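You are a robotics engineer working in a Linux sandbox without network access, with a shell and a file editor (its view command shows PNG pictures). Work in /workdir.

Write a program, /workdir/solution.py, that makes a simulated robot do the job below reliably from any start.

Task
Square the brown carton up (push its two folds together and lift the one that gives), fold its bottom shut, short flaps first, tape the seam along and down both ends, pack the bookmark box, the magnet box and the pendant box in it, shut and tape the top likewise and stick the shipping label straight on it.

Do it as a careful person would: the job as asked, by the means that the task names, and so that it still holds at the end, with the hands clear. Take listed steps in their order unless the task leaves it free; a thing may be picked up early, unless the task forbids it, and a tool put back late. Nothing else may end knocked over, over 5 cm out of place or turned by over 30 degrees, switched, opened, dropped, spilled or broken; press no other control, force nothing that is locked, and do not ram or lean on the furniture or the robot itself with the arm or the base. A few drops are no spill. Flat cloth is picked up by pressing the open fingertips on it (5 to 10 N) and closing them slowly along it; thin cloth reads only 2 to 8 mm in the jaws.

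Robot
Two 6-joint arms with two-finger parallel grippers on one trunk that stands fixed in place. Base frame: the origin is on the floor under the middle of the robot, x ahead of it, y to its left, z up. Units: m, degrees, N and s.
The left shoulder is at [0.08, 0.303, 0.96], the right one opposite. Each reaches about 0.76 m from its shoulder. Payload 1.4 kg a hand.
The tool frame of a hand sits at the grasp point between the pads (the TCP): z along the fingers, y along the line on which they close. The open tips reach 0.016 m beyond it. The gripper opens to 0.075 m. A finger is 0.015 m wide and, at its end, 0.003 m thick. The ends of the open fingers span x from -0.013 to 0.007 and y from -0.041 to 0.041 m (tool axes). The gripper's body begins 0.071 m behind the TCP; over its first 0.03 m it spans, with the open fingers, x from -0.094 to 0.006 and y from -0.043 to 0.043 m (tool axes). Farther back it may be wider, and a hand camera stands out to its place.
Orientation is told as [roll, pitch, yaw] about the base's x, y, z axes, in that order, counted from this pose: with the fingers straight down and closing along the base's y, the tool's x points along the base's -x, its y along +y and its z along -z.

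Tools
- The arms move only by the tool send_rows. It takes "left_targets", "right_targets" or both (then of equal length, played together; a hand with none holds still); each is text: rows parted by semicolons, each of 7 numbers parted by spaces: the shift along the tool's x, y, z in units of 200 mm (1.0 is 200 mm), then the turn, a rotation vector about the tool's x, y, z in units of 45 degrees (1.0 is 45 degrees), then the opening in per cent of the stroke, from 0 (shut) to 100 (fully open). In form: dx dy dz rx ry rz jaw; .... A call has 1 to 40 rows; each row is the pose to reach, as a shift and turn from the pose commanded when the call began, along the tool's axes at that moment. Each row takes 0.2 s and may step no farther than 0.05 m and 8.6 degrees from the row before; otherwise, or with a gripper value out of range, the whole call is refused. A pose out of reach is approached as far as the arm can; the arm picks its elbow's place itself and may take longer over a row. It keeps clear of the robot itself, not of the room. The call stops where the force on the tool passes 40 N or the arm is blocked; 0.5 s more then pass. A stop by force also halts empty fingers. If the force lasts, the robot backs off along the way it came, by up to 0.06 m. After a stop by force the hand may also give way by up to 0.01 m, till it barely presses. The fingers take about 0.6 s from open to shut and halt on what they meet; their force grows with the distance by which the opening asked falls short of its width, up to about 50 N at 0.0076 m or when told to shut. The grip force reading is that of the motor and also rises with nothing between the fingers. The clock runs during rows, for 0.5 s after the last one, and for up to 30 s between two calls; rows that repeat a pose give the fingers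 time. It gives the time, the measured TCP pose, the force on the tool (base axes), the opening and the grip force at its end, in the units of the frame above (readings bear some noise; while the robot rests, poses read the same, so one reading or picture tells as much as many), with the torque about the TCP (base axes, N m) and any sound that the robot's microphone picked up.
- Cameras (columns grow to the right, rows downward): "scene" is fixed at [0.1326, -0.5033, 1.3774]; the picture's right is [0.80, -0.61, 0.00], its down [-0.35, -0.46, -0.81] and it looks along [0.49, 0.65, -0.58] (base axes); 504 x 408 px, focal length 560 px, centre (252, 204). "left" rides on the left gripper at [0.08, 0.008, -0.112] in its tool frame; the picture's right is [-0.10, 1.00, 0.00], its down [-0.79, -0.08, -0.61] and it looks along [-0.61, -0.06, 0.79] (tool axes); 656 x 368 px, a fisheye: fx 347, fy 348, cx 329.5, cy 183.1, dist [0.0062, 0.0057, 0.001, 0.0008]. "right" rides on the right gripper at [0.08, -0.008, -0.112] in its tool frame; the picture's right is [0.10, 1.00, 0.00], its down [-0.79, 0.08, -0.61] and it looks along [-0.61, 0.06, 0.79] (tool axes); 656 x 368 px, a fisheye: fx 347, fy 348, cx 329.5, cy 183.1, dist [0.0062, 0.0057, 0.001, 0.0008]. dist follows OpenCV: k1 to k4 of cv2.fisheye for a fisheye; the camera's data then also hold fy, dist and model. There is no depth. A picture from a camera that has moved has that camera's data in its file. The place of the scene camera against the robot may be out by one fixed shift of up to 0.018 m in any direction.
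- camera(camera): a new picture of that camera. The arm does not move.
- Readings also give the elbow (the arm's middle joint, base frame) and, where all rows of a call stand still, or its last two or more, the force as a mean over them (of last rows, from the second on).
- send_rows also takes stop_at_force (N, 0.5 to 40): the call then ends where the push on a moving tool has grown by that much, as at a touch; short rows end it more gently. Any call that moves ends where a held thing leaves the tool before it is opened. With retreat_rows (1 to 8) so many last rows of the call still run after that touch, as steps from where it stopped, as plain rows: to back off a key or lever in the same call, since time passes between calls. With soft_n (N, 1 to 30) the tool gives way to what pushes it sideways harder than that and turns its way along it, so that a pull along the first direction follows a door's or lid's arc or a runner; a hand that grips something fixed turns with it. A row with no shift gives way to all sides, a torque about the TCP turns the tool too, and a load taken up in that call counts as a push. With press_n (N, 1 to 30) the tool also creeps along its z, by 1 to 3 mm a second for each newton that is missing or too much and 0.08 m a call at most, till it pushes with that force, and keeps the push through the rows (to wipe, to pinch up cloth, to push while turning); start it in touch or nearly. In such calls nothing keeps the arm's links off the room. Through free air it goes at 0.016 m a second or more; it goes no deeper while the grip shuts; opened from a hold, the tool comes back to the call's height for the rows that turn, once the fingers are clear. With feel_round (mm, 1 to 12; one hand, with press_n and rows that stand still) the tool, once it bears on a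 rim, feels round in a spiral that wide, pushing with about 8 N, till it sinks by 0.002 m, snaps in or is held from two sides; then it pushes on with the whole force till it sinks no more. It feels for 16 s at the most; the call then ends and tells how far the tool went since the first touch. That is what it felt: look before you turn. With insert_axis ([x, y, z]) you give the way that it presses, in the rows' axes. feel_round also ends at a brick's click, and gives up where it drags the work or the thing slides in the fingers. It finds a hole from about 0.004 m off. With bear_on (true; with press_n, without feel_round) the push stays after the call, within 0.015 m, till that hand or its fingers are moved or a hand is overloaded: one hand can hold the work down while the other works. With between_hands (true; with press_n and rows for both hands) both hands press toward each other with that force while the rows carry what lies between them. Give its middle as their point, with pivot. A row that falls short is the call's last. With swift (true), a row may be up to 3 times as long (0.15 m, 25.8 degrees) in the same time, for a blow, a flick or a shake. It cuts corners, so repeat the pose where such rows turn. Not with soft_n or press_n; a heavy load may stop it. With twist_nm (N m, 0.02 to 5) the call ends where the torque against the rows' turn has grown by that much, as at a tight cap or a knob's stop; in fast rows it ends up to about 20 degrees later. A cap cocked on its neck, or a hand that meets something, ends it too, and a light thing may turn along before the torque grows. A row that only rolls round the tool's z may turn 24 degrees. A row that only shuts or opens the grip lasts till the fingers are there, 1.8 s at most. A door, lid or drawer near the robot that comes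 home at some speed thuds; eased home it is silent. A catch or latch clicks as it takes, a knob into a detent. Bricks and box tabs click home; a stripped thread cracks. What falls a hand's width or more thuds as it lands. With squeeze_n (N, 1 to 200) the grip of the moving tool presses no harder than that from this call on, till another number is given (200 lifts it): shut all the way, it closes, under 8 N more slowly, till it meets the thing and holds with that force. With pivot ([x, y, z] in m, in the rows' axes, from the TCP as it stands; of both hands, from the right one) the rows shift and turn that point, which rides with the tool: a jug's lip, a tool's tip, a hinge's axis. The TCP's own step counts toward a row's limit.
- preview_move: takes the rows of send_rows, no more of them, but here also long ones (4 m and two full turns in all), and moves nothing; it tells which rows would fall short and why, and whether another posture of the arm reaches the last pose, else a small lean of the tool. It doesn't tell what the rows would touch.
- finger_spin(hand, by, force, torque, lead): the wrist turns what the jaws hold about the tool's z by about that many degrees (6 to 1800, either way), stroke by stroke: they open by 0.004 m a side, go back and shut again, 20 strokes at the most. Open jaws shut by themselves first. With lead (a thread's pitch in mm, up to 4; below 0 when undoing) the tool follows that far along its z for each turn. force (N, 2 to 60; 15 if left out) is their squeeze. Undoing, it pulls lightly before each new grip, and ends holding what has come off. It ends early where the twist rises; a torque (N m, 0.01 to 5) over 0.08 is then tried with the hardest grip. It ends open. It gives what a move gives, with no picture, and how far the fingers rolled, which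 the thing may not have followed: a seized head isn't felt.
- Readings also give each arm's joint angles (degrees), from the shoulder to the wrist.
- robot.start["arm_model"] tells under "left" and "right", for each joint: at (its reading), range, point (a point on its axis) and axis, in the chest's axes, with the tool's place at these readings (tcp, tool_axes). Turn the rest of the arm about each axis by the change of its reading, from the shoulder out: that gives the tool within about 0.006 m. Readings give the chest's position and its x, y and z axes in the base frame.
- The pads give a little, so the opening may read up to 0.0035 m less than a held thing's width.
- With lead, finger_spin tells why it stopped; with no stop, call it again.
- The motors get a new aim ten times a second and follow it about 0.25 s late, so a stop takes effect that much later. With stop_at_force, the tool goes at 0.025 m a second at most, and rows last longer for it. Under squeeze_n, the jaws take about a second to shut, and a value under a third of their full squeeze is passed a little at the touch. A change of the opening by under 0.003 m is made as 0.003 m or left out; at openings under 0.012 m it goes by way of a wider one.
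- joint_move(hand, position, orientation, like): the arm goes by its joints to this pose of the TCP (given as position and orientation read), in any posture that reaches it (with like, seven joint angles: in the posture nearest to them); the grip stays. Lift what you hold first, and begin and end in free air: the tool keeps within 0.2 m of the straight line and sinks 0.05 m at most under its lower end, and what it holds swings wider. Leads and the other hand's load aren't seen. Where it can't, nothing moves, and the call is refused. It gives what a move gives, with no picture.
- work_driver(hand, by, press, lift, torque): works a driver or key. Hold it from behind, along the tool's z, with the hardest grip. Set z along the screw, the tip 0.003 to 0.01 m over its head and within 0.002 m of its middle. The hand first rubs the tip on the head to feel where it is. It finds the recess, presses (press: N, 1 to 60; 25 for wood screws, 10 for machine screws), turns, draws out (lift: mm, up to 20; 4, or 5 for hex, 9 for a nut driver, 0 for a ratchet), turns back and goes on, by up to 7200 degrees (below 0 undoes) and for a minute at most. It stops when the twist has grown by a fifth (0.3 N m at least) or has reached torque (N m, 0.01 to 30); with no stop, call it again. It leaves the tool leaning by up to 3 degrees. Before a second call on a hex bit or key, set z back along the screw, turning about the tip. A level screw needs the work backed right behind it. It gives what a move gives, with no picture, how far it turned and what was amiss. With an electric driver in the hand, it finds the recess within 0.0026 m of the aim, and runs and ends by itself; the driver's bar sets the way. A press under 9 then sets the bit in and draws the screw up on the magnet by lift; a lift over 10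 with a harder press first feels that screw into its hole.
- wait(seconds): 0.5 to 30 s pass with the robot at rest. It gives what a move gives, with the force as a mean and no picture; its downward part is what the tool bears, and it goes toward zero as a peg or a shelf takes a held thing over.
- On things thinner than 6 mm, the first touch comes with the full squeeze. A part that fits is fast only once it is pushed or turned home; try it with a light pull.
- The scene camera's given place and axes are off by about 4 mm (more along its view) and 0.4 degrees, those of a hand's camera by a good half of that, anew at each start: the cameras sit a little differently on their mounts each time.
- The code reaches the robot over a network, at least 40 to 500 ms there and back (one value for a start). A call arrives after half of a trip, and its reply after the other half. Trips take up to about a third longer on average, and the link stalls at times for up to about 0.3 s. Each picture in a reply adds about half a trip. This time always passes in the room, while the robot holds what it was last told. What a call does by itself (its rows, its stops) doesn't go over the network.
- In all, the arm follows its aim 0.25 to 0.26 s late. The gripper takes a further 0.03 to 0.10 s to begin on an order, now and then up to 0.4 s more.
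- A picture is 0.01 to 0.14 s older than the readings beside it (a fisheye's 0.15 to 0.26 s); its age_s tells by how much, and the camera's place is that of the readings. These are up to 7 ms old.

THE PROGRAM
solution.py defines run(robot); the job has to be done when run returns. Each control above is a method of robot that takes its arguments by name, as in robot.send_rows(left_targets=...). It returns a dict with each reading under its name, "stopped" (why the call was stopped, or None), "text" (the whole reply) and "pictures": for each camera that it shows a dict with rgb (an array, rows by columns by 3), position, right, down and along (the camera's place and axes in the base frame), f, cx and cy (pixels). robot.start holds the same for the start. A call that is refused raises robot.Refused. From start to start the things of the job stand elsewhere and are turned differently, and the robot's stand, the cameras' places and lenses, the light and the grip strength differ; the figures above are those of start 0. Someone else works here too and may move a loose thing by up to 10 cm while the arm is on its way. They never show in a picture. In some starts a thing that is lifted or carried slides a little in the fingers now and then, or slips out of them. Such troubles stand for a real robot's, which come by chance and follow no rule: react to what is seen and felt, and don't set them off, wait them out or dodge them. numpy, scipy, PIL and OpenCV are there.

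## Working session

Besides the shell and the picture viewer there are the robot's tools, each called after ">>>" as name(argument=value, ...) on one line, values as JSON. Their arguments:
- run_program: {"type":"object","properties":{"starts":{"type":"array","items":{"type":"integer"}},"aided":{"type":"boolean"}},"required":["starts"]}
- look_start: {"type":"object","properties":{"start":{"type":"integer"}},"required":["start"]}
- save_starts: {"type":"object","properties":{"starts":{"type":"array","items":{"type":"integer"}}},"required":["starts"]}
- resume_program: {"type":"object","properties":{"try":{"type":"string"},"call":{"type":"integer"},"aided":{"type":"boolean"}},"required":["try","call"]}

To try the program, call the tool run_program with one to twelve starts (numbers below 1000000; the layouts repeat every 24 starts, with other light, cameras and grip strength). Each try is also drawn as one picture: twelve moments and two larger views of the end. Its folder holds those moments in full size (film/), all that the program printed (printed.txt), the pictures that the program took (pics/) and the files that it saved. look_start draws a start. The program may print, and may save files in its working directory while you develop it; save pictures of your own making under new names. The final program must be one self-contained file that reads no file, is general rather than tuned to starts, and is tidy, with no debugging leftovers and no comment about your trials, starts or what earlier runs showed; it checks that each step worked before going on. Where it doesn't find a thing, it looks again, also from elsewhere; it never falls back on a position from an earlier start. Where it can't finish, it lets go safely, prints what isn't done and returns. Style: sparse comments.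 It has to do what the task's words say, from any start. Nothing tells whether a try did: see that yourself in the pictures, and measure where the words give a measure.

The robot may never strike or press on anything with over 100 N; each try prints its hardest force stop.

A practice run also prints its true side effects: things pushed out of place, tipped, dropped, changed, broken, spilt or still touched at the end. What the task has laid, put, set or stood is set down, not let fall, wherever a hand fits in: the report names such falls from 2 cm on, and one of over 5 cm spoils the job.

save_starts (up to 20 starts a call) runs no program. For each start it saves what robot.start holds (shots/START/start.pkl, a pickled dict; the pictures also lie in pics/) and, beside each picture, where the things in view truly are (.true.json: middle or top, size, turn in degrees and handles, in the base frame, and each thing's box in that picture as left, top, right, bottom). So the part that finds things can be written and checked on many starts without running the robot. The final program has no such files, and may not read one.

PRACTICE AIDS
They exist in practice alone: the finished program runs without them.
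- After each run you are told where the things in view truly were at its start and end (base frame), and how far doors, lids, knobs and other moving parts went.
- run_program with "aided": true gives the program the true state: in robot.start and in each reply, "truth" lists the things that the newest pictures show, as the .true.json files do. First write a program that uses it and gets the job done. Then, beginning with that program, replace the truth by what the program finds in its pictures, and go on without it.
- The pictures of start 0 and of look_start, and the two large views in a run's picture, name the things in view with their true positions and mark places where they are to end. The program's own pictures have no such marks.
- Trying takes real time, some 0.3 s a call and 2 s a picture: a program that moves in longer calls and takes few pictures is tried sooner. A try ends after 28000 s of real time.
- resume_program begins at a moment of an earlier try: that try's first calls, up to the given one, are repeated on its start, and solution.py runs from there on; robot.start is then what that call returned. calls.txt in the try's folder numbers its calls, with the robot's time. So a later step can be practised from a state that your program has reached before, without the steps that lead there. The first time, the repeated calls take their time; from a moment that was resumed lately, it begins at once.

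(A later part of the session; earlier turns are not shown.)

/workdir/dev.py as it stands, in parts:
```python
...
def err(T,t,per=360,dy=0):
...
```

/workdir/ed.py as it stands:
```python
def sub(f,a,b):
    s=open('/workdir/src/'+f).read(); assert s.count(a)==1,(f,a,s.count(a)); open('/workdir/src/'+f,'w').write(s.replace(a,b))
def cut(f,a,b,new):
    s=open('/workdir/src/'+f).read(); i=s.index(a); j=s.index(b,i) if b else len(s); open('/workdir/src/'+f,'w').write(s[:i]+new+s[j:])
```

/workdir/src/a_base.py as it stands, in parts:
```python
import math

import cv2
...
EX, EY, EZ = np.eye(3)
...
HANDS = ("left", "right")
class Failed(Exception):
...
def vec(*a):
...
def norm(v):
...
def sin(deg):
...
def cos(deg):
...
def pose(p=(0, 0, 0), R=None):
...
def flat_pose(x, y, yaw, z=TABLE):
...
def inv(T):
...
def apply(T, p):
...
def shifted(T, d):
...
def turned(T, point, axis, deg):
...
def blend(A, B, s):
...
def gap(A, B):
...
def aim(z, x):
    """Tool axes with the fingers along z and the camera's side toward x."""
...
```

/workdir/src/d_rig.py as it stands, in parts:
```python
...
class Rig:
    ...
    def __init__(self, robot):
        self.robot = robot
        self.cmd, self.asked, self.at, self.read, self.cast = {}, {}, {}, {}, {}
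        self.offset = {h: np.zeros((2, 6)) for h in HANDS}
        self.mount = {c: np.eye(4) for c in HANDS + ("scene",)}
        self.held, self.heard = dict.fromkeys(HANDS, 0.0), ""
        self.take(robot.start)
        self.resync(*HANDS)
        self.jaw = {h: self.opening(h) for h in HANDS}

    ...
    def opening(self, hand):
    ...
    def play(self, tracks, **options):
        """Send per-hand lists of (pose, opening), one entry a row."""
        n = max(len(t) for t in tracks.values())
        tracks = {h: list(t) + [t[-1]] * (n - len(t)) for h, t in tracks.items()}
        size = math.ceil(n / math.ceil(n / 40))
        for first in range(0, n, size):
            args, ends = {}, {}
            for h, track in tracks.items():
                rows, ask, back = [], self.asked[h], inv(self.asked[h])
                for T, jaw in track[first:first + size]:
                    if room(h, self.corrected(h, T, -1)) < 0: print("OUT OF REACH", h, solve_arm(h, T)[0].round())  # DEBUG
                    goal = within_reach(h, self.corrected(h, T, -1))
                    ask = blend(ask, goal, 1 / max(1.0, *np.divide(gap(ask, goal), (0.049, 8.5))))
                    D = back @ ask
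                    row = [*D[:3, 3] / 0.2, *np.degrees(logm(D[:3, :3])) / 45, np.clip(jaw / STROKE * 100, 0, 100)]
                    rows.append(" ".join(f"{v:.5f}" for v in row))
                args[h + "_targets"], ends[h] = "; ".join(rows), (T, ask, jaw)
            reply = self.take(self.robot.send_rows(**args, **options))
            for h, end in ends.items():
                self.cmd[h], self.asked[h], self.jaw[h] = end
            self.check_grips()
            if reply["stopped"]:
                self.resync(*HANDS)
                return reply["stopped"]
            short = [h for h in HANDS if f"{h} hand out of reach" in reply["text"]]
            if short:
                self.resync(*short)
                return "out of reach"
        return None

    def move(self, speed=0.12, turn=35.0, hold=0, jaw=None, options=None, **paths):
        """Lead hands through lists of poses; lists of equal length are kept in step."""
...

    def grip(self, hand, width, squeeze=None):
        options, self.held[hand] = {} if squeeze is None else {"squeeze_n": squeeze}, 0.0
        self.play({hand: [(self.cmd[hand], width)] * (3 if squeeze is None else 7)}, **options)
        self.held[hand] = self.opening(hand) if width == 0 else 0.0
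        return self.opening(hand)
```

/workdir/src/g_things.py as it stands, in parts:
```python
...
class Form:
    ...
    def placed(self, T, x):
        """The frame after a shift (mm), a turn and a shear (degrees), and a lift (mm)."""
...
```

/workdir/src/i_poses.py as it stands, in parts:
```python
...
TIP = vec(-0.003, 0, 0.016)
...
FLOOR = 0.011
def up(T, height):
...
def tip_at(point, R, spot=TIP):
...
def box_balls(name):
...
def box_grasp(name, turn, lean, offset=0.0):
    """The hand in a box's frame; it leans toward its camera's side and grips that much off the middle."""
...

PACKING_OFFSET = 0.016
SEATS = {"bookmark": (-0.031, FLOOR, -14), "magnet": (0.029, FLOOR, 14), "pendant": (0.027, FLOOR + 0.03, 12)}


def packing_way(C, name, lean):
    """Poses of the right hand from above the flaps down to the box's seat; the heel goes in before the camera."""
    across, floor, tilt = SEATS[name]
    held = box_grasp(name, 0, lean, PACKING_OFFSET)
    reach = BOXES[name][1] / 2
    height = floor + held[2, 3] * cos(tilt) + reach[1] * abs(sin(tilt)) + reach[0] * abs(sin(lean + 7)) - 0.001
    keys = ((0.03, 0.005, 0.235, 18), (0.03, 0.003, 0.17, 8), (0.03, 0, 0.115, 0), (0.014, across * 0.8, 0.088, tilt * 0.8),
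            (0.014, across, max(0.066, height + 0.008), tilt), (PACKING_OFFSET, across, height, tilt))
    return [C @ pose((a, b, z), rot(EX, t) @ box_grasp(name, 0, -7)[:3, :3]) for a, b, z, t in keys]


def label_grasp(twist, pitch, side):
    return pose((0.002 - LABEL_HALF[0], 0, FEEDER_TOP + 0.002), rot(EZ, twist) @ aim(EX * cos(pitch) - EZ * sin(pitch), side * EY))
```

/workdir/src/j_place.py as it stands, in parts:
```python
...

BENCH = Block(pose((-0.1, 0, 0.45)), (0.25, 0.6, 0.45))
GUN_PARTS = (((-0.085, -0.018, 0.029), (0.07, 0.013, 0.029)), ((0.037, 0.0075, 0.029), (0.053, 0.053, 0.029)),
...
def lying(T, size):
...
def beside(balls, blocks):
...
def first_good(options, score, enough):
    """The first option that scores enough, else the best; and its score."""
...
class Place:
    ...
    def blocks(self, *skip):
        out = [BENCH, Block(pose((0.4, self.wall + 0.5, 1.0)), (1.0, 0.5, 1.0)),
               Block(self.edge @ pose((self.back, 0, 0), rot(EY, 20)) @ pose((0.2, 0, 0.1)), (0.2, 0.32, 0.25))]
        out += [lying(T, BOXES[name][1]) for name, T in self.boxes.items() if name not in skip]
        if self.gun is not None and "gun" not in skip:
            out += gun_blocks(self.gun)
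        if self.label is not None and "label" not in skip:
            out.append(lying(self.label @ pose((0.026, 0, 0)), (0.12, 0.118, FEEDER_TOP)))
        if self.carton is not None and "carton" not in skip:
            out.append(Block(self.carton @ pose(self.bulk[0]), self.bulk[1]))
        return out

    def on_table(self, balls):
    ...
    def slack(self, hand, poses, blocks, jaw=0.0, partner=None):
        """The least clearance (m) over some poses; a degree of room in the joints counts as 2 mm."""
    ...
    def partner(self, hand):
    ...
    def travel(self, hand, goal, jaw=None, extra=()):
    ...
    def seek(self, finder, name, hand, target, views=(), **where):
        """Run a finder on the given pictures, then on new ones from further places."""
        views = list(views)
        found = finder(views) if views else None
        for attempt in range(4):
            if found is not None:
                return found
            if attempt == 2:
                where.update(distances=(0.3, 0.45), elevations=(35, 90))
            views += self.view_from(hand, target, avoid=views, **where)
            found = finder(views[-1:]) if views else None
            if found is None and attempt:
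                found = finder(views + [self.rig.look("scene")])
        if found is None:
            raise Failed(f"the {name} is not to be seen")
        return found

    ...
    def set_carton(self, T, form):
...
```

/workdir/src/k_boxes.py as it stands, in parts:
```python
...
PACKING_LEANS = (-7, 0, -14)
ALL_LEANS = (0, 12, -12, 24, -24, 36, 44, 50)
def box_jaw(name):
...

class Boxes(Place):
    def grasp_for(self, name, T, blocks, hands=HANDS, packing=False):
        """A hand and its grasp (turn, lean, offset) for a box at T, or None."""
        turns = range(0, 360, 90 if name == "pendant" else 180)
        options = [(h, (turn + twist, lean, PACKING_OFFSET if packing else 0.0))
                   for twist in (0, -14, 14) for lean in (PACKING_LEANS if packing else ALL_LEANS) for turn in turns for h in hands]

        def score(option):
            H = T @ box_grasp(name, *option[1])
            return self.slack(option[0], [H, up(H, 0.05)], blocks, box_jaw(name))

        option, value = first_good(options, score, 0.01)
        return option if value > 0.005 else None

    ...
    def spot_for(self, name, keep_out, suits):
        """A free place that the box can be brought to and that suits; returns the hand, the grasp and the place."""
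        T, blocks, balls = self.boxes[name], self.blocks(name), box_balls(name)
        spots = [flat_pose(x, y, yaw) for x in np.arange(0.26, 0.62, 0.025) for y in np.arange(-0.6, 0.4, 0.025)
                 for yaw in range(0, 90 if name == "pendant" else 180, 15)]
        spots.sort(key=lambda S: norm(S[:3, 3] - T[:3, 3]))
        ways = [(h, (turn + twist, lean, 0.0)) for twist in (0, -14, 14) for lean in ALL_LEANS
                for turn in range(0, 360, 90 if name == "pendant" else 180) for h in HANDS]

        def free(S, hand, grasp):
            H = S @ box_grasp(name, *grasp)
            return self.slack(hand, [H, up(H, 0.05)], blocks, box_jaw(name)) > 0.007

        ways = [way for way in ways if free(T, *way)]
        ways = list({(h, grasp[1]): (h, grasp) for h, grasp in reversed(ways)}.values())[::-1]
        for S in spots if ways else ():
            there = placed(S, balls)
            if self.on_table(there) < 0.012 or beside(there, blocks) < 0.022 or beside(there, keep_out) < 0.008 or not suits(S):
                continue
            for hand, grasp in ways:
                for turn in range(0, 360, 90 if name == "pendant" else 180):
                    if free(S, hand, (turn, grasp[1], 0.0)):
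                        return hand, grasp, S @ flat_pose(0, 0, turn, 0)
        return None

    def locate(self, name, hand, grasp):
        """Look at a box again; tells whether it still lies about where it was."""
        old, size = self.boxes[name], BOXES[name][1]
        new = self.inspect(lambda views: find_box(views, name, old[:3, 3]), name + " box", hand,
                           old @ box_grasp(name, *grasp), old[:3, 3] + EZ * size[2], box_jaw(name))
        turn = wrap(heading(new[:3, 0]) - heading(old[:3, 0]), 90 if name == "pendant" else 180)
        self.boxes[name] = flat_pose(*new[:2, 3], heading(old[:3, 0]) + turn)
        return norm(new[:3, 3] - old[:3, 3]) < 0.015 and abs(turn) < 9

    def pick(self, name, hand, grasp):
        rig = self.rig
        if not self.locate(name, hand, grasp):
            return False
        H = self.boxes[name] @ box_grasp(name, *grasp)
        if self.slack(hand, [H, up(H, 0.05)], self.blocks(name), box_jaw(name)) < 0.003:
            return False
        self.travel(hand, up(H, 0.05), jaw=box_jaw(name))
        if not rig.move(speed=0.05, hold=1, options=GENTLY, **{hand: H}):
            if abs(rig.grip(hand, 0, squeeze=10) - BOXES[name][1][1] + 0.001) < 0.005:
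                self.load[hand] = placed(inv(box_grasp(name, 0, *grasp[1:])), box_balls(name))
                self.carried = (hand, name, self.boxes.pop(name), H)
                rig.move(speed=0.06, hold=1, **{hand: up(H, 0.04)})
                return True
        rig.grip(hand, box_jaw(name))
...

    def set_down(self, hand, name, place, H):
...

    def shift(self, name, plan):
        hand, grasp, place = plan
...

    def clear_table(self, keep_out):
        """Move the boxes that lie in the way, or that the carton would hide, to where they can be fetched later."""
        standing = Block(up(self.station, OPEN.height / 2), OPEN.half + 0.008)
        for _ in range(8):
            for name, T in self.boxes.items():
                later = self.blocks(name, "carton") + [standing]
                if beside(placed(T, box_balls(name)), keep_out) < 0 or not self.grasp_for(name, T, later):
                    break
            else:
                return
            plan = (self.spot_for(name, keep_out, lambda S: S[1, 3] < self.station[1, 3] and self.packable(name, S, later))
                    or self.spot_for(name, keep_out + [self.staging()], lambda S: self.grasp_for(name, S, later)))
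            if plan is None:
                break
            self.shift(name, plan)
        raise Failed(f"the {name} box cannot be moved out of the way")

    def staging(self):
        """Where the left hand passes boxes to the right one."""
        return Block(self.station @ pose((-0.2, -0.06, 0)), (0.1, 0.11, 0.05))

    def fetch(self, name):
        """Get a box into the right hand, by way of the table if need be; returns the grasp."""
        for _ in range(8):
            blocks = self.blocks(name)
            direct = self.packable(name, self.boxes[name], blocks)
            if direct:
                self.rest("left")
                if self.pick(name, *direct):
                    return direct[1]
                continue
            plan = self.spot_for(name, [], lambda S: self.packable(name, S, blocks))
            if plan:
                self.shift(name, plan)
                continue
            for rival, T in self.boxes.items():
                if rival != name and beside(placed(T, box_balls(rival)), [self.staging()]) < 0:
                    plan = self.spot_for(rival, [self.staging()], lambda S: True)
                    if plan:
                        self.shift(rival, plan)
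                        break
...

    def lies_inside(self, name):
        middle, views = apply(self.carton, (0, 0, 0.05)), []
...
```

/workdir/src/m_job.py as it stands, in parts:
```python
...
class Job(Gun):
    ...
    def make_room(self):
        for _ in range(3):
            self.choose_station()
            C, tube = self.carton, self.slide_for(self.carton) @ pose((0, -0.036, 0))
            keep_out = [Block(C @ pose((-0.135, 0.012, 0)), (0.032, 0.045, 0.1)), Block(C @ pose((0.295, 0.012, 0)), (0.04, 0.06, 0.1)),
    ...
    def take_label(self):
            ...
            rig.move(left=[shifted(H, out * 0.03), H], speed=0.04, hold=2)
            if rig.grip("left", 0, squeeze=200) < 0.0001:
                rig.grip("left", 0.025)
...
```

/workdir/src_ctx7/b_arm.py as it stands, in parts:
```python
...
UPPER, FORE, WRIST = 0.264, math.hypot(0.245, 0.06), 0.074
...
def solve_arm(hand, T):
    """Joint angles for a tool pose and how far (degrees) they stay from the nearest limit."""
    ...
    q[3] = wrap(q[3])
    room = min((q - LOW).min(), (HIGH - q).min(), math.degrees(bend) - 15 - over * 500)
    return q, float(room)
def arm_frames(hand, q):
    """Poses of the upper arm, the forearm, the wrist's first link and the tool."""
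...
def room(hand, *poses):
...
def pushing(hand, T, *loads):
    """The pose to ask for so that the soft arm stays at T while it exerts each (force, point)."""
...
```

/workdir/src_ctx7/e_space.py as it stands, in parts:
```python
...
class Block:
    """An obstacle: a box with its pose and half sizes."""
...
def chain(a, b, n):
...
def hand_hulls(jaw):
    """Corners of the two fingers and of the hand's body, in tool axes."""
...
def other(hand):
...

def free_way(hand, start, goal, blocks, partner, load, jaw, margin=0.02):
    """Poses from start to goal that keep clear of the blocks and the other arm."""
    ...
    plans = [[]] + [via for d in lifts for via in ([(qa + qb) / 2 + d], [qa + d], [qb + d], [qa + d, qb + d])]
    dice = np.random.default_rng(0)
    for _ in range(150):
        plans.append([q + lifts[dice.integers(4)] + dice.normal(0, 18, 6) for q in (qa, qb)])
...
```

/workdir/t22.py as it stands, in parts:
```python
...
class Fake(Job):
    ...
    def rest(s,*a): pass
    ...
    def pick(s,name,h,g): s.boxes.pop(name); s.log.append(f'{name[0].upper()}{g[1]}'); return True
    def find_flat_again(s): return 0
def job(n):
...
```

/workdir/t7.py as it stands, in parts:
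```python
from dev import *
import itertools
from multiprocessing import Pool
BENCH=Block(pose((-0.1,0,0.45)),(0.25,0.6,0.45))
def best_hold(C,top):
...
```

View /workdir/v/m.png

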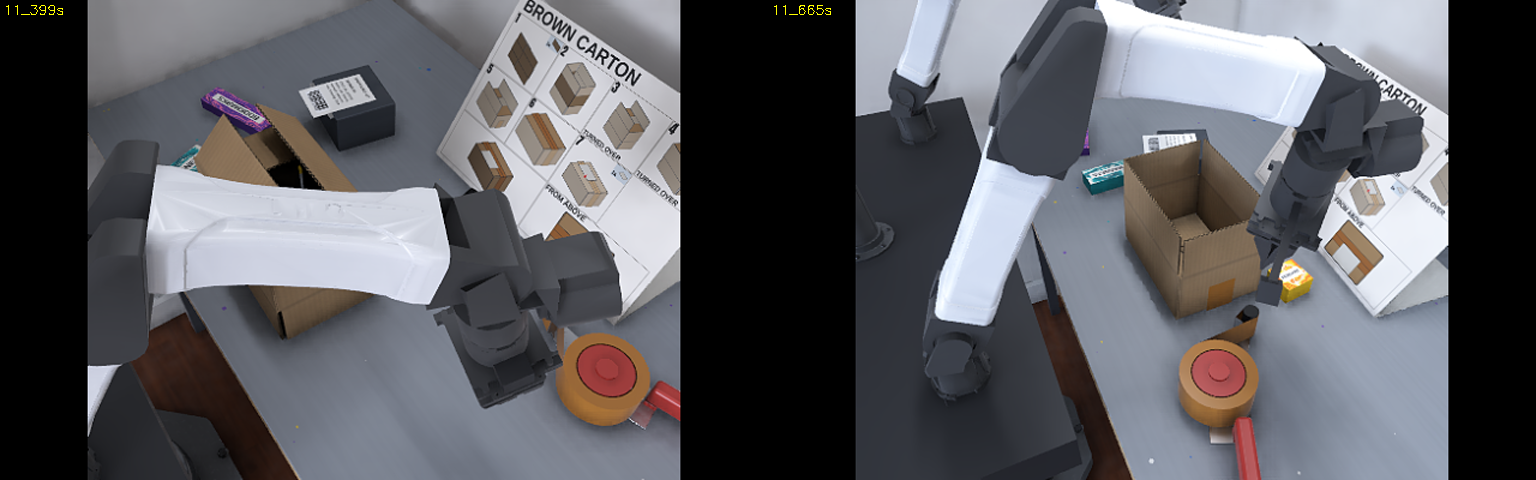

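```bash
cd /workdir && cp -r src src_ctx9 && python3 - <<'E'
from ed import *
sub('b_arm.py',"math.degrees(bend) - 15 - over * 500)","math.degrees(bend) - 15 - over * 500, (norm(w) - 0.16) * 500)")
sub('j_place.py',"BENCH = Block(pose((-0.1, 0, 0.45)), (0.25, 0.6, 0.45))","BODY = [Block(pose((-0.1, 0, 0.45)), (0.25, 0.6, 0.45)), Block(pose((0, 0, 1.1)), (0.09, 0.14, 0.4))]")
sub('j_place.py',"out = [BENCH, Block(pose((0.4, self.wall + 0.5, 1.0)), (1.0, 0.5, 1.0)),\n               Block(","out = BODY + [Block(pose((0.4, self.wall + 0.5, 1.0)), (1.0, 0.5, 1.0)),\n                      Block(")
sub('e_space.py',"load, jaw, margin=0.02):","load, jaw, attempt=0, margin=0.02):")
sub('e_space.py',"""    dice = np.random.default_rng(0)
    for _ in range(150):""","""    plans, dice = plans[1 + 4 * attempt:] if attempt else plans, np.random.default_rng(attempt)
    for _ in range(150):""")
sub('j_place.py',"""        for _ in range(3):
            way = free_way(hand, rig.cmd[hand], goal, self.blocks() + list(extra), self.partner(hand), load,
                           rig.jaw[hand] if jaw is None else jaw)""","""        for attempt in range(4):
            way = free_way(hand, rig.cmd[hand], goal, self.blocks() + list(extra), self.partner(hand), load,
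                           rig.jaw[hand] if jaw is None else jaw, attempt)""")
# squeeze limit is lifted by the first call after letting go
sub('d_rig.py','''        self.held, self.heard = dict.fromkeys(HANDS, 0.0), ""''','''        self.held, self.gentle, self.heard = dict.fromkeys(HANDS, 0.0), set(), ""''')
sub('d_rig.py',"""        n = max(len(t) for t in tracks.values())
        tracks =""","""        emptied = {h for h in self.gentle & set(tracks) if not self.held[h]}
        if emptied:
            options, self.gentle = {"squeeze_n": 200, **options}, self.gentle - emptied
        n = max(len(t) for t in tracks.values())
        tracks =""")
cut('d_rig.py',"    def grip(self",None,'''    def grip(self, hand, squeeze):
        """Shut the jaws with this force; returns their opening."""
        self.play({hand: [(self.cmd[hand], 0.0)] * 7}, squeeze_n=squeeze)
        self.held[hand] = self.opening(hand)
        self.gentle.add(hand)
        return self.held[hand]

    def release(self, hand, width):
        self.play({hand: [(self.cmd[hand], width)] * 3})
        self.held[hand] = 0.0
''')
import re
for f in ('k_boxes.py','l_gun.py','m_job.py'):
    s=open('src/'+f).read()
    s=re.sub(r'rig\.grip\((\w+|"\w+"), 0, squeeze=(\d+)\)',r'rig.GRIP(\1, \2)',s).replace('rig.grip(','rig.release(').replace('rig.GRIP','rig.grip')
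    open('src/'+f,'w').write(s)
cut('i_poses.py',"PACKING_OFFSET = ","def label_grasp",'''PACKING_OFFSET = 0.016
# Across the carton, the level set on, and the hand's tilt toward the robot, which lifts the wrist over the far flap.
SEATS = {"bookmark": (0.041, FLOOR, 18), "magnet": (-0.023, FLOOR + 0.009, 0), "pendant": (-0.016, FLOOR + 0.032, 0)}


def packing_way(C, name, lean):
    """Poses of the right hand from above the flaps down to the box's seat; the heel goes in before the camera."""
    across, floor, tilt = SEATS[name]
    held = box_grasp(name, 0, lean, PACKING_OFFSET)
    reach = BOXES[name][1] / 2
    height = floor + held[2, 3] * cos(tilt) + reach[1] * sin(tilt) + reach[0] * abs(sin(lean + 7))
    keys = ((0.03, 0.005, 0.235, 18), (0.03, 0.003, 0.17, 8), (0.03, 0, 0.115, tilt / 2), (0.014, across * 0.8, 0.09, tilt),
            (0.014, across, max(0.072, height + 0.008), tilt), (PACKING_OFFSET, across, height, tilt))
    return [C @ pose((a, b, z), rot(EX, t) @ box_grasp(name, 0, -7)[:3, :3]) for a, b, z, t in keys]


''')
sub('k_boxes.py',"for twist in (0, -14, 14) for lean in (PACKING_LEANS","for twist in (0, -7, 7) for lean in (PACKING_LEANS")
sub('k_boxes.py',"for twist in (0, -14, 14) for lean in ALL_LEANS","for twist in (0, -7, 7) for lean in ALL_LEANS")
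sub('k_boxes.py',"BOXES[name][1][1] + 0.001) < 0.005:","BOXES[name][1][1]) < 0.006:")
E
grep -n "rig.grip\|rig.release" src/*.py | cut -c1-150
cat > t36.py <<'E'
from dev import *
for S in (flat_pose(0.43,-0.13,-89),flat_pose(0.45,-0.13,-92),flat_pose(0.48,-0.08,-85)):
  for name in BOXES:
    way=packing_way(S,name,-7); out=[]
    for T in way[2:]:
        W=arm_frames('right',solve_arm('right',T)[0])[2]
        P=apply(inv(W),apply(S,chain((-0.11,0.075,0.179),(0.11,0.075,0.179),100)))+(0,0,WRIST)
        d=np.hypot(np.maximum(P[:,0]-0.088,0),np.maximum(np.hypot(P[:,1],P[:,2])-0.0285,0)).min()
        B=apply(inv(S)@T,np.vstack(hand_hulls(BOXES[name][1][1]+0.007)+(vec((0.09,0,-0.112)),)))
        out.append('m%.0f y[%.0f %.0f] x[%.0f %.0f] h%.0f r%.0f'%(d*1000,B[:,1].min()*1000,B[:,1].max()*1000,B[:,0].min()*1000,B[:,0].max()*1000,(T[2,3]-TABLE)*1000,room('right',T)))
    print(name[:4],' | '.join(out))
E
python3 t36.py; time python3 t22.py
```

```text
src/k_boxes.py:72:            if abs(rig.grip(hand, 10) - BOXES[name][1][1]) < 0.006:
src/k_boxes.py:77:        rig.release(hand, box_jaw(name))
src/k_boxes.py:85:        rig.release(hand, box_jaw(name))
src/k_boxes.py:168:                rig.release("right", BOXES[name][1][1] + 0.007)
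src/l_gun.py:42:            if 0.017 < rig.grip("right", 200) < 0.026:
src/l_gun.py:47:        rig.release("right", GUN_JAW)
src/l_gun.py:55:        rig.release("right", GUN_JAW)
src/m_job.py:318:            if rig.grip("left", 200) < 0.0001:
src/m_job.py:319:                rig.release("left", 0.025)
src/m_job.py:347:        rig.release("left", 0.008)
book m75 y[-63 41] x[-86 106] h115 r39 | m55 y[-44 65] x[-102 90] h90 r52 | m35 y[-36 74] x[-102 90] h72 r54 | m6 y[-36 74] x[-100 92] h42 r58
magn m62 y[-52 51] x[-86 106] h115 r26 | m41 y[-70 33] x[-102 90] h90 r32 | m28 y[-74 29] x[-102 90] h72 r35 | m14 y[-74 29] x[-100 92] h49 r40
pend m62 y[-53 52] x[-86 106] h115 r26 | m39 y[-65 40] x[-102 90] h90 r31 | m31 y[-68 36] x[-102 90] h80 r33 | m24 y[-68 36] x[-100 92] h72 r35
book m75 y[-63 41] x[-86 106] h115 r36 | m54 y[-44 65] x[-102 90] h90 r48 | m35 y[-36 74] x[-102 90] h72 r51 | m6 y[-36 74] x[-100 92] h42 r56
magn m62 y[-52 52] x[-86 106] h115 r23 | m41 y[-70 33] x[-102 90] h90 r28 | m28 y[-75 28] x[-102 90] h72 r32 | m15 y[-75 28] x[-100 92] h49 r36
pend m62 y[-52 52] x[-86 106] h115 r23 | m39 y[-65 40] x[-102 90] h90 r28 | m31 y[-68 36] x[-102 90] h80 r30 | m24 y[-69 36] x[-100 92] h72 r31
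book m75 y[-63 41] x[-86 106] h115 r29 | m55 y[-44 65] x[-102 90] h90 r41 | m36 y[-36 74] x[-102 90] h72 r40 | m7 y[-36 74] x[-100 92] h42 r42
magn m62 y[-52 52] x[-86 106] h115 r12 | m41 y[-70 33] x[-102 90] h90 r19 | m27 y[-74 29] x[-102 90] h72 r23 | m13 y[-74 29] x[-100 92] h49 r27
pend m62 y[-52 52] x[-86 106] h115 r12 | m39 y[-65 40] x[-102 90] h90 r18 | m31 y[-68 36] x[-102 90] h80 r21 | m24 y[-68 37] x[-100 92] h72 r22
 0   4s S(430 -130 -89) g0 gun(547 -400 54) FAIL the bookmark box cannot be moved out of the way
 1   9s S(430 -130 -89) g0 gun(452 -511 40) p:r24(585 -250 180) | True b:l-12(360 50 -165) B-7 m:l12(385 150 180) M-14 P-7 g0 gun(452 -431 -11)
 2   8s S(430 -130 -89) g0 gun(484 -539 40) | True b:l-12(360 50 -165) B-7 m:l0(360 150 120) M-7 p:l-12(460 75 -120) P-14 g0 gun(504 -479 0)
 3   7s S(430 -130 -89) g0 gun(483 -494 54) p:r24(585 -250 180) | True b:r50(385 75 -165) B0 m:l0(335 175 120) M-14 P-7 g0 gun(503 -414 0)
 4  13s S(430 -130 -89) g0 gun(536 -474 54) p:r44(385 -450 90) | True m:l0(360 250 90) b:l0(410 125 165) B-14 m:l0(385 150 180) M-14 P-7 g0 gun(596 -394 14)
 5  18s S(430 -130 -89) g0 gun(512 -400 54) p:l50(610 375 180) | True b:l-24(385 150 180) B-14 m:r50(335 175 -60) M-14 p:l36(385 150 90) P-14 g0 gun(512 -400 0)
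 6  11s S(460 -130 -89) g0 gun(540 -464 47) p:r50(435 -350 90) | True b:l36(460 75 150) B-14 m:l0(410 125 105) M-14 P0 g0 gun(580 -464 4)
 7  10s S(430 -130 -89) g0 gun(369 -420 40) m:r36(560 -425 -135) | True b:l0(410 125 105) B-14 M-14 p:l36(460 75 60) P-14 g0 gun(549 -400 0)
 8   9s S(430 -130 -89) g0 gun(473 -551 40) p:r24(385 -450 90) | True b:l-12(360 50 -165) B-7 m:l0(360 125 180) M-7 P-7 g0 gun(513 -511 -7)
 9  18s S(480 -130 -85) g0 gun(443 -616 40) p:r50(435 225 -150) | True m:l36(535 300 180) b:l36(460 75 150) B-14 m:l36(460 75 150) M-14 p:l0(435 100 165) P-14 g0 gun(583 -516 2)
10  15s S(430 -130 -89) g0 gun(425 -539 40) | True m:l50(535 50 120) b:l-24(335 175 120) B-14 m:l50(460 75 150) M-14 p:r44(610 -225 -120) P-14 g0 gun(505 -479 0)
11   7s S(430 -130 -89) g0 gun(483 -506 40) b:r36(360 -425 105) p:r36(610 -350 -165) | True B-7 m:l0(335 175 120) M-14 P-14 g0 gun(483 -466 2)
12  12s S(430 -130 -89) g0 gun(479 -467 47) b:l0(435 225 180) | True b:l0(385 150 180) B-14 m:l0(335 175 120) M-14 p:l0(385 150 90) P-14 g0 gun(479 -407 -4)
13   6s S(430 -150 -89) g0 gun(506 -541 40) b:r36(610 -225 -120) FAIL the pendant box cannot be moved out of the way
14   8s S(420 -130 -89) g0 gun(482 -515 54) m:r12(335 -475 180) | True b:l0(335 175 120) B-14 M-7 FAIL the pendant box cannot be taken
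15   6s S(420 -150 -89) g0 gun(446 -544 54) p:r24(285 -400 90) | True b:r36(410 125 -75) B-14 m:l0(285 175 120) M-14 P-7 g0 gun(466 -424 -4)
16   4s S(430 -130 -89) g0 gun(552 -463 47) FAIL the pendant box cannot be moved out of the way
17  13s S(430 -130 -89) g0 gun(460 -528 40) | True m:l0(360 225 180) b:l12(360 100 120) B0 m:l0(335 175 120) M-14 p:l-12(435 100 -105) P-14 g0 gun(500 -468 0)
18   5s S(430 -130 -89) g0 gun(493 -542 40) p:r50(335 -375 105) | True b:l0(410 125 105) B-14 m:l0(335 175 120) M-14 P-7 g0 gun(493 -482 20)
19   4s S(430 -130 -89) g0 gun(471 -456 47) FAIL the bookmark box cannot be moved out of the way
20   8s S(430 -130 -89) g0 gun(526 -453 47) m:l-12(360 375 90) FAIL the bookmark box cannot be moved out of the way
21   7s S(430 -130 -89) g0 gun(452 -528 40) b:r50(560 -300 -135) | True B0 M0 p:r44(585 -250 -120) P-7 g0 gun(452 -528 7)
22   3s S(500 -150 -85) FAIL there is no place to work on the carton
23  14s S(440 -130 -89) g0 gun(464 -598 40) | True m:l-12(410 250 -165) b:l44(460 75 150) B-14 m:l0(410 125 105) M-14 p:r44(610 -225 -120) P-14 g0 gun(564 -518 0)
real	1m56.330s
user	3m37.756s
sys	0m0.142s
```

```bash
cd /workdir && cat > t37.py <<'E'
import sys; sys.argv=sys.argv[:1]+sys.argv[1:]
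src=open('t22.py').read().split('def job')[0]; exec(src)
for n,name in ((0,'bookmark'),(13,'pendant'),(14,'pendant'),(16,'pendant'),(19,'bookmark'),(19,'pendant'),(20,'bookmark'),(5,'pendant')):
    j=Fake(n); T=j.boxes[name]; blocks=j.blocks(name)
    res=[]
    for twist in (0,-7,7,-14,14):
      for lean in ALL_LEANS+(58,-36):
        for turn in range(0,360,90 if name=='pendant' else 180):
          for h in HANDS:
           for off in ((0,) if name=='pendant' else (0,-0.03,0.03)):
            H=T@box_grasp(name,turn+twist,lean,off)
            res.append((round(j.slack(h,[H,up(H,0.05)],blocks,box_jaw(name))*1000),h[0],turn+twist,lean,off,round(room(h,H,up(H,0.05)))))
    res.sort(key=lambda r:-r[0])
    print(n,name,err(T,None),res[:5]); print('     no twist',[r for r in res if r[2]%90==0][:4])
E
python3 t37.py
```

```text
0 bookmark (506 342 -5) [(12, 'l', 194, 24, -0.03, 59), (12, 'l', 194, 36, -0.03, 68), (10, 'l', 194, 44, -0.03, 59), (9, 'l', 187, 36, -0.03, 68), (9, 'l', 187, 44, -0.03, 59)]
     no twist [(5, 'l', 180, 44, -0.03, 59), (5, 'l', 180, 50, -0.03, 53), (4, 'l', 180, 36, -0.03, 68), (4, 'l', 180, 44, 0.03, 43)]
13 pendant (674 -15 -102) [(1, 'r', 284, 58, 0, 21), (0, 'l', 284, 58, 0, 0), (-1, 'r', 270, 58, 0, 0), (-3, 'l', 277, 58, 0, 11), (-3, 'r', 277, 58, 0, 14)]
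     no twist [(-1, 'r', 270, 58, 0, 0), (-20, 'l', 270, 58, 0, 17), (-31, 'l', 270, 50, 0, -16), (-44, 'r', 270, 50, 0, -22)]
14 pendant (568 -226 36) [(28, 'r', 166, 24, 0, 45), (27, 'r', 90, 24, 0, 29), (26, 'r', 90, 36, 0, 40), (26, 'r', 180, 36, 0, 60), (26, 'r', 173, 36, 0, 62)]
     no twist [(27, 'r', 90, 24, 0, 29), (26, 'r', 90, 36, 0, 40), (26, 'r', 180, 36, 0, 60), (24, 'r', 180, 24, 0, 42)]
16 pendant (696 -126 -119) [(9, 'r', 284, 50, 0, 7), (8, 'r', -14, 50, 0, 4), (1, 'r', -7, 58, 0, 15), (1, 'r', -14, 58, 0, 25), (-8, 'r', 0, 58, 0, -4)]
     no twist [(-8, 'r', 0, 58, 0, -4), (-11, 'r', 270, 58, 0, 2), (-33, 'r', 90, -36, 0, -17), (-37, 'r', 180, -36, 0, -18)]
19 bookmark (498 222 97) [(17, 'l', 14, 36, 0.03, 52), (16, 'l', 194, -12, -0.03, 10), (16, 'l', 14, 44, 0.03, 46), (14, 'l', 7, 36, 0.03, 43), (14, 'l', 194, -24, -0.03, 13)]
     no twist [(9, 'l', 0, 24, 0.03, 39), (9, 'l', 0, 36, 0.03, 34), (6, 'l', 0, 44, 0.03, 31), (5, 'l', 0, 12, 0.03, 36)]
19 pendant (606 106 83) [(-3, 'l', 90, 24, 0, -1), (-7, 'l', 104, 36, 0, 33), (-8, 'l', 104, 50, 0, 55), (-10, 'l', 97, 36, 0, 35), (-10, 'l', 104, 44, 0, 47)]
     no twist [(-3, 'l', 90, 24, 0, -1), (-13, 'l', 90, 36, 0, 37), (-14, 'l', 90, 44, 0, 51), (-17, 'l', 90, 58, 0, 60)]
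20 bookmark (432 315 77) [(24, 'l', 0, 0, 0, 19), (24, 'l', 0, 0, -0.03, 24), (24, 'l', 180, 0, 0, 41), (24, 'l', 180, 0, 0.03, 43), (24, 'l', 0, 12, 0, 14)]
     no twist [(24, 'l', 0, 0, 0, 19), (24, 'l', 0, 0, -0.03, 24), (24, 'l', 180, 0, 0, 41), (24, 'l', 180, 0, 0.03, 43)]
5 pendant (671 118 124) [(9, 'l', 83, 50, 0, 5), (9, 'l', 76, 50, 0, 18), (-6, 'l', -14, 58, 0, -3), (-7, 'l', 7, 44, 0, 6), (-7, 'l', 76, 44, 0, -4)]
     no twist [(-8, 'l', 0, 50, 0, 14), (-11, 'l', 90, 58, 0, 9), (-14, 'l', 0, 58, 0, 29), (-27, 'l', 0, 44, 0, -14)]
```

```bash
cd /workdir && python3 - <<'E'
from ed import *
cut('k_boxes.py','class Boxes(Place):','    def locate(self','''def turns(name):
    return range(0, 360, 90 if name == "pendant" else 180)


def grasps(name, leans=ALL_LEANS):
    """Grasps (turn, lean, offset) of a box, the plainest first."""
    offsets = (0.0, -0.03, 0.03) if name == "bookmark" else (0.0,)
    return [(turn + twist, lean, offset) for twist in (0, -7, 7) for offset in offsets for lean in leans for turn in turns(name)]


class Boxes(Place):
    def ease(self, name, T, blocks, hand, grasp):
        H = T @ box_grasp(name, *grasp)
        return self.slack(hand, [H, up(H, 0.05)], blocks, box_jaw(name))

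    def graspable(self, name, T, blocks, need=0.011, leans=ALL_LEANS):
        return any(self.ease(name, T, blocks, h, grasp) > need for grasp in grasps(name, leans) for h in HANDS)

    def packable(self, name, T, blocks, need=0.011):
        """The right hand's grasp with which a box at T can go into the carton, or None."""
        options = [(turn, lean, PACKING_OFFSET) for lean in PACKING_LEANS for turn in turns(name)]
        grasp, value = first_good(options, lambda grasp: self.ease(name, T, blocks, "right", grasp), 0.011)
        return grasp if value > need else None

    def spot_test(self, name, keep_out, suits):
        """Whether a box may be left at a place: free, suitable, and in no other box's way."""
        blocks, balls = self.blocks(name), box_balls(name)
        others = [(rival, T, self.blocks(name, rival)) for rival, T in self.boxes.items() if rival != name]
        others = [entry for entry in others if self.graspable(*entry)]

        def test(S):
            there, here = placed(S, balls), [lying(S, BOXES[name][1])]
            return (self.on_table(there) > 0.012 and beside(there, blocks) > 0.02 and beside(there, keep_out) > 0.008
                    and suits(S) and all(self.graspable(rival, T, rest + here) for rival, T, rest in others))

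        return test

    def carry(self, name, keep_out, suits):
        """Lift a box to the nearest place that suits; tells whether there is one."""
        T, blocks, test = self.boxes[name], self.blocks(name), self.spot_test(name, keep_out, suits)
        ways = {}
        for need in (0.009, 0.004):
            for hand, grasp in itertools.product(HANDS, grasps(name)):
                if (hand, grasp[1]) not in ways and self.ease(name, T, blocks, hand, grasp) > need:
                    ways[hand, grasp[1]] = grasp
        spots = [flat_pose(x, y, yaw) for x in np.arange(0.26, 0.62, 0.025) for y in np.arange(-0.6, self.wall, 0.025)
                 for yaw in range(0, turns(name)[1], 15)]
        for S in filter(test, sorted(spots, key=lambda S: norm(S[:3, 3] - T[:3, 3]))) if ways else ():
            for ((hand, _), grasp), turn in itertools.product(ways.items(), turns(name)):
                if self.ease(name, S, blocks, hand, (turn, *grasp[1:])) > 0.008:
                    self.rest(other(hand))
                    if self.pick(name, hand, grasp):
                        self.set_down(hand, name, S, S @ box_grasp(name, turn, *grasp[1:]))
                    return True
        return False

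    def drag_plan(self, T, top, balls, blocks, test):
        """A hand, its pose on a thing's top, and a place close by that passes the test and that it can drag the thing to."""
        def ease(S, hand, press):
            return self.slack(hand, [S @ press, up(S @ press, 0.04)], blocks)

        ways = [(h, pressing(top, bearing, tilt, side)) for h in HANDS for tilt in (40, 55)
                for bearing in range(0, 360, 20) for side in (1, -1)]
        ways = [way for way in ways if ease(T, *way) > 0.004]
        steps = np.arange(-0.14, 0.141, 0.02)
        moves = sorted(itertools.product(steps, steps, (0, -15, 15, -30, 30)), key=lambda m: math.hypot(m[0], m[1], m[2] * 0.002))
        close = min(0.008, beside(placed(T, balls), blocks) - 0.002)
        for x, y, turn in moves[1:] if ways else ():
            S = shifted(turned(T, apply(T, top), EZ, turn), (x, y, 0))
            if all(beside(placed(blend(T, S, s), balls), blocks) > close for s in (0.25, 0.5, 0.75, 1)) and test(S):
                way, value = first_good(ways, lambda way: min(ease(blend(T, S, s), *way) for s in (0, 0.5, 1)), 0.012)
                if value > 0.004:
                    return (*way, S)
        return None

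    def drag(self, T, hand, press, S, force):
        A, B = T @ press, S @ press
        pull = (B[:3, 3] - A[:3, 3]) / max(gap(A, B)[0], 0.02) * force / 2
        loaded = [pushing(hand, H, (along - EZ * force, apply(H, TIP))) for H, along in ((A, 0), (A, pull), (B, pull), (B, 0))]
        self.rest(other(hand))
        self.travel(hand, up(A, 0.04), jaw=0.0)
        self.rig.move(speed=0.04, turn=15, hold=1, **{hand: [A] + loaded})
        self.rig.move(speed=0.06, **{hand: [B, up(B, 0.04)]})

    def nudge_box(self, name, keep_out, suits):
        """Drag a box that no grasp can take; tells whether there is a place for it."""
        T, top = self.boxes[name], EZ * BOXES[name][1][2]
        plan = self.drag_plan(T, top, box_balls(name), self.blocks(name), self.spot_test(name, keep_out, suits))
        if plan and self.locate(name, plan[0], T @ plan[1]):
            self.drag(self.boxes[name], *plan, 6)
            self.boxes[name] = plan[2]
            self.locate(name, plan[0], plan[2] @ plan[1])
        return plan is not None

''')
sub('k_boxes.py','def locate(self, name, hand, grasp):','def locate(self, name, hand, H):')
sub('k_boxes.py','''name + " box", hand,
                           old @ box_grasp(name, *grasp), old''','''name + " box", hand, H,
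                           old''')
sub('k_boxes.py','90 if name == "pendant" else 180)\n        self.boxes','turns(name)[1])\n        self.boxes')
sub('k_boxes.py','''        if not self.locate(name, hand, grasp):
            return False
        H = self.boxes[name] @ box_grasp(name, *grasp)
        if self.slack(hand, [H, up(H, 0.05)], self.blocks(name), box_jaw(name)) < 0.003:
            return False
''','''        if not self.locate(name, hand, self.boxes[name] @ box_grasp(name, *grasp)):
            return False
        H = self.boxes[name] @ box_grasp(name, *grasp)
        if self.ease(name, self.boxes[name], self.blocks(name), hand, grasp) < 0.002:
            return False
''')
sub('k_boxes.py','placed(inv(box_grasp(name, 0, *grasp[1:])), box_balls(name))','placed(inv(box_grasp(name, *grasp)), box_balls(name))')
cut('k_boxes.py','    def shift(self','    def lies_inside','''    def clear_table(self, keep_out):
        """Move the boxes that lie in the way, or that the carton would hide, to where they can be fetched later."""
        standing = Block(up(self.station, OPEN.height / 2), OPEN.half + 0.008)

        def improve(name):
            T, now, later = self.boxes[name], self.blocks(name), self.blocks(name, "carton") + [standing]
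            if beside(placed(T, box_balls(name)), keep_out) > 0 and self.graspable(name, T, later, 0.008):
                return False
            return (self.carry(name, keep_out, lambda S: S[1, 3] < self.station[1, 3] and self.packable(name, S, later))
                    or self.carry(name, keep_out + [self.staging()], lambda S: self.graspable(name, S, later))
                    or self.carry(name, keep_out, lambda S: self.graspable(name, S, later))
                    or self.nudge_box(name, keep_out, lambda S: self.graspable(name, S, later))
                    or not self.graspable(name, T, now, 0.004) and self.nudge_box(name, [], lambda S: self.graspable(name, S, now)))

        for _ in range(10):
            if not any(map(improve, list(self.boxes))):
                break

    def staging(self):
        """Where the left hand passes boxes to the right one."""
        return Block(self.station @ pose((-0.2, -0.06, 0)), (0.1, 0.11, 0.05))

    def make_way(self, name):
        """Move a box that lies beside the named one or where that is to be passed on."""
        zones = [self.staging(), lying(self.boxes[name], BOXES[name][1] + 0.08)]
        for rival, T in list(self.boxes.items()):
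            if rival != name and beside(placed(T, box_balls(rival)), zones) < 0:
                blocks = self.blocks(rival, name)
                if any(self.carry(rival, some, lambda S: self.graspable(rival, S, blocks)) for some in (zones, zones[:1])
                       if beside(placed(T, box_balls(rival)), some) < 0):
                    return True
        return False

    def fetch(self, name):
        """Get a box into the right hand, by way of the table if need be; returns the grasp."""
        for _ in range(10):
            T, blocks = self.boxes[name], self.blocks(name)
            grasp = self.packable(name, T, blocks, 0.004)

            def handy(S):
                return self.graspable(name, S, blocks, leans=ALL_LEANS[:3])

            if grasp:
                self.rest("left")
                if self.pick(name, "right", grasp):
                    return grasp
            elif not (self.carry(name, [], lambda S: self.packable(name, S, blocks)) or self.make_way(name)
                      or not handy(T) and (self.carry(name, [], handy) or self.nudge_box(name, [], handy))
                      or self.nudge_box(name, [], lambda S: self.graspable(name, S, blocks))):
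                break
        raise Failed(f"the {name} box cannot be taken")

''')
sub('a_base.py','import math\n','import itertools\nimport math\n')
sub('i_poses.py','PACKING_OFFSET = 0.016','''def pressing(point, bearing, tilt, side):
    """Shut fingers with the long edge of their tip on a level face."""
    ahead = vec(cos(bearing), sin(bearing), 0)
    return tip_at(point, aim(ahead * sin(tilt) - EZ * cos(tilt), side * np.cross(EZ, ahead)))


PACKING_OFFSET = 0.016''')
s=open('t22.py').read()
a=s.index("    def shift(s"); b=s.index("    def find_flat_again")
s=s[:a]+'''    def set_down(s,h,name,S,H): s.boxes[name]=S; s.log[-1]+=err(S,None)
    def pick(s,name,h,g): s.boxes.pop(name); s.log.append(f'{name[0]}:{h[0]}{g[1]}'+('t'*(g[0]%90!=0))+('o'*(abs(g[2])>0.02))); return True
    def locate(s,*a): return True
    def drag(s,T,h,p,S,F): s.log.append(f'DRAG{h[0]}'+err(T,None)+err(S,None))
'''+s[b:]
open('t22.py','w').write(s)
E
time python3 t22.py
```

```text
 0  11s S(430 -130 -89) g0 gun(547 -400 54) b:l36o(560 425 60) | True b:l36(410 125 165) b:r-14 m:l0(410 125 165) m:r-14 p:l50t(435 100 75) p:r-14 g0 gun(547 -400 0)
 1   5s S(430 -130 -89) g0 gun(452 -511 40) p:r36(560 -350 60) | True b:l-12(335 50 15) b:r0 m:l12(410 125 165) m:r-14 p:r0 g0 gun(452 -431 -11)
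 2  10s S(430 -130 -89) g0 gun(484 -539 40) | True m:l0(360 225 0) b:l0(385 125 165) b:r-7 m:l0(360 150 120) m:r-7 p:l-12(435 75 60) p:r-7 g0 gun(504 -479 0)
 3   4s S(430 -130 -89) g0 gun(483 -494 54) p:r24(585 -275 75) | True b:r50o(435 -325 0) b:r-7 m:l0(360 150 120) m:r-7 p:r0 g0 gun(503 -414 0)
 4   7s S(430 -130 -89) g0 gun(536 -474 54) p:r44(385 -450 0) | True m:l0(535 100 90) b:l0(410 100 150) b:r-14 m:l0(435 100 165) m:r-14 p:r-7 g0 gun(596 -394 14)
 5   8s S(430 -130 -89) g0 gun(512 -400 54) p:l50t(560 325 60) | True b:l12(410 125 165) b:r-14 m:l0(335 150 120) m:r-14 p:l12(410 125 75) p:r-14 g0 gun(512 -400 0)
 6  21s S(460 -130 -89) g0 gun(540 -464 47) p:r50(435 -350 0) | True DRAGl(568 233 -91)(548 233 -91) m:l0(435 275 75) DRAGl(548 233 -91)(528 233 -91) m:l0(410 275 75) DRAGl(528 233 -91)(508 233 -91) m:l24(585 75 0) DRAGl(508 233 -91)(488 233 -91) DRAGl(488 233 -91)(468 233 -91) DRAGl(468 233 -91)(448 233 -91) DRAGl(448 233 -91)(428 233 -91) FAIL the bookmark box cannot be taken
 7   6s S(430 -130 -89) g0 gun(369 -420 40) m:r36(535 -450 45) | True b:l0(410 125 165) b:r-14 m:r0 p:l36(435 75 60) p:r-7 g0 gun(549 -400 0)
 8   6s S(430 -130 -89) g0 gun(473 -551 40) p:r24(385 -450 0) | True b:r50(585 -250 75) b:r-7 m:l0(360 125 120) m:r-7 p:r-7 g0 gun(513 -511 -7)
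 9  64s S(480 -130 -85) g0 gun(443 -616 40) p:r50(435 225 30) | True m:l36(435 325 0) p:l12(560 325 0) DRAGl(528 163 90)(508 163 90) b:r50t(510 -325 0) b:r-7 DRAGl(435 325 0)(435 305 0) DRAGl(435 305 0)(435 285 0) DRAGl(435 285 0)(435 265 0) DRAGl(435 265 0)(435 245 0) DRAGl(435 245 0)(435 225 0) DRAGl(435 225 0)(435 205 0) m:r50t(435 -325 0) m:r-7 p:l12(435 100 75) p:r-14 g0 gun(583 -516 2)
10   9s S(430 -130 -89) g0 gun(425 -539 40) p:r44(335 -325 0) | True m:l24(560 75 0) b:l0(360 150 120) b:r-7 m:l36(435 75 150) m:r-7 p:r-7 g0 gun(505 -479 0)
11   6s S(430 -130 -89) g0 gun(483 -506 40) b:r44(360 -425 105) p:r36(610 -350 0) | True b:r-7 m:l0(335 150 120) m:r-14 p:r24(585 -350 15) p:r-7 g0 gun(483 -466 2)
12   6s S(430 -130 -89) g0 gun(479 -467 47) b:r36to(360 -375 105) | True b:r-7 m:l0(335 150 120) m:r-14 p:l12(360 150 30) p:r-7 g0 gun(479 -407 -4)
13   5s S(430 -150 -89) g0 gun(506 -541 40) b:r24(585 -275 75) DRAGl(674 -15 -102)(654 -15 -102) | True b:r-7 m:l0(385 125 120) m:r-7 p:l50(460 50 60) p:r-7 g0 gun(526 -481 4)
14   5s S(420 -130 -89) g0 gun(482 -515 54) m:r12(335 -475 0) p:r0(585 -250 75) | True b:l0(360 150 120) b:r-7 m:r-7 p:r-7 g0 gun(462 -475 10)
15   4s S(420 -150 -89) g0 gun(446 -544 54) p:r36(285 -400 0) | True b:l0(410 100 120) b:r-7 m:l0(310 175 135) m:r-14 p:r-7 g0 gun(466 -424 -4)
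16   6s S(430 -130 -89) g0 gun(552 -463 47) DRAGr(696 -126 -119)(676 -126 -119) | True b:r50to(510 -325 30) b:r0 m:l0(410 125 165) m:r-14 p:r50t(485 -325 0) p:r0 g0 gun(552 -423 0)
17   8s S(430 -130 -89) g0 gun(460 -528 40) | True m:l0(360 225 0) b:l12(360 100 120) b:r0 m:l0(360 150 120) m:r-7 p:l0(435 100 75) p:r-14 g0 gun(500 -468 0)
18   4s S(430 -130 -89) g0 gun(493 -542 40) p:r50(335 -375 0) | True b:l0(435 100 165) b:r-14 m:l0(335 150 120) m:r-14 p:r-7 g0 gun(493 -482 20)
19  11s S(430 -130 -89) g0 gun(471 -456 47) b:l24o(460 250 135) | True b:l12(385 125 165) b:r-7 m:l0(360 150 120) m:r-7 DRAGl(606 106 83)(526 86 83) p:l36(435 75 60) p:r-7 g0 gun(471 -436 10)
20  12s S(430 -130 -89) g0 gun(526 -453 47) m:l-12(360 375 90) | True b:l0o(410 125 165) b:r-14 m:l24(385 125 120) m:r-7 p:l-12(410 125 75) p:r-14 g0 gun(526 -413 0)
21   4s S(430 -130 -89) g0 gun(452 -528 40) b:r44(585 -300 75) p:r24(485 -325 0) | True b:r-7 m:l0(310 150 135) m:r-7 p:r-7 g0 gun(452 -528 7)
22   2s S(500 -150 -85) FAIL there is no place to work on the carton
23  13s S(440 -130 -89) g0 gun(464 -598 40) | True m:l0(385 250 90) b:l0(435 100 165) b:r-14 m:l0(410 125 165) m:r-14 p:r44(585 -300 75) p:r-7 g0 gun(564 -518 0)
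real	2m4.842s
user	3m55.172s
sys	0m0.131s
```

```bash
cd /workdir && python3 - <<'E'
from ed import *
sub('k_boxes.py','''                      or self.nudge_box(name, [], lambda S: self.graspable(name, S, blocks))):''','''                      or not self.graspable(name, T, blocks) and self.nudge_box(name, [], lambda S: self.graspable(name, S, blocks))):''')
sub('k_boxes.py','for x, y, turn in moves[1:] if ways else ():','for x, y, turn in [m for m in moves if math.hypot(m[0], m[1]) > 0.03] if ways else ():')
E
cat > t38.py <<'E'
src=open('t22.py').read().split('def job')[0]; exec(src)
ims=[]
for n in (6,9,4,23):
    j=Fake(n); j.make_room(); j.set_carton(j.station,OPEN); j.boxes={}
    blocks=j.blocks(); im=np.full((500,900,3),255,np.uint8); f=lambda p:(int(400-p[1]*900),int(680-p[0]*900))
    for b in blocks[4:]: cv2.polylines(im,[np.array([f(p) for p in apply(b.T,b.half*[(1,1,0),(1,-1,0),(-1,-1,0),(-1,1,0)])])],True,(0,0,0),1)
    cv2.line(im,*[f(p) for p in apply(j.edge,[(0,-.7,0),(0,.7,0)])],(0,0,0))
    for x in np.arange(0.26,0.62,0.025):
      for y in np.arange(-0.05,0.3,0.025):
        for yaw in range(0,180,15):
            S=flat_pose(x,y,yaw); there=placed(S,box_balls('bookmark'))
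            if beside(there,blocks)<0.01: continue
            v=max(j.ease('bookmark',S,blocks,'right',(t,l,0.016)) for t in (0,180) for l in PACKING_LEANS)
            if v>0.002:
                c=(0,160,0) if v>0.011 else (0,160,255)
                if j.on_table(there)<0.012 or beside(there,blocks)<0.02: c=(200,200,200)
                cv2.line(im,f(apply(S,(-0.011,0,0))),f(apply(S,(0.011,0,0))),c,1,cv2.LINE_AA)
    ims.append(im[:,:700])
cv2.imwrite('v/m.png',np.vstack([np.hstack(ims[:2]),np.hstack(ims[2:])]))
E
python3 t38.py
```

```text
(no output)
```

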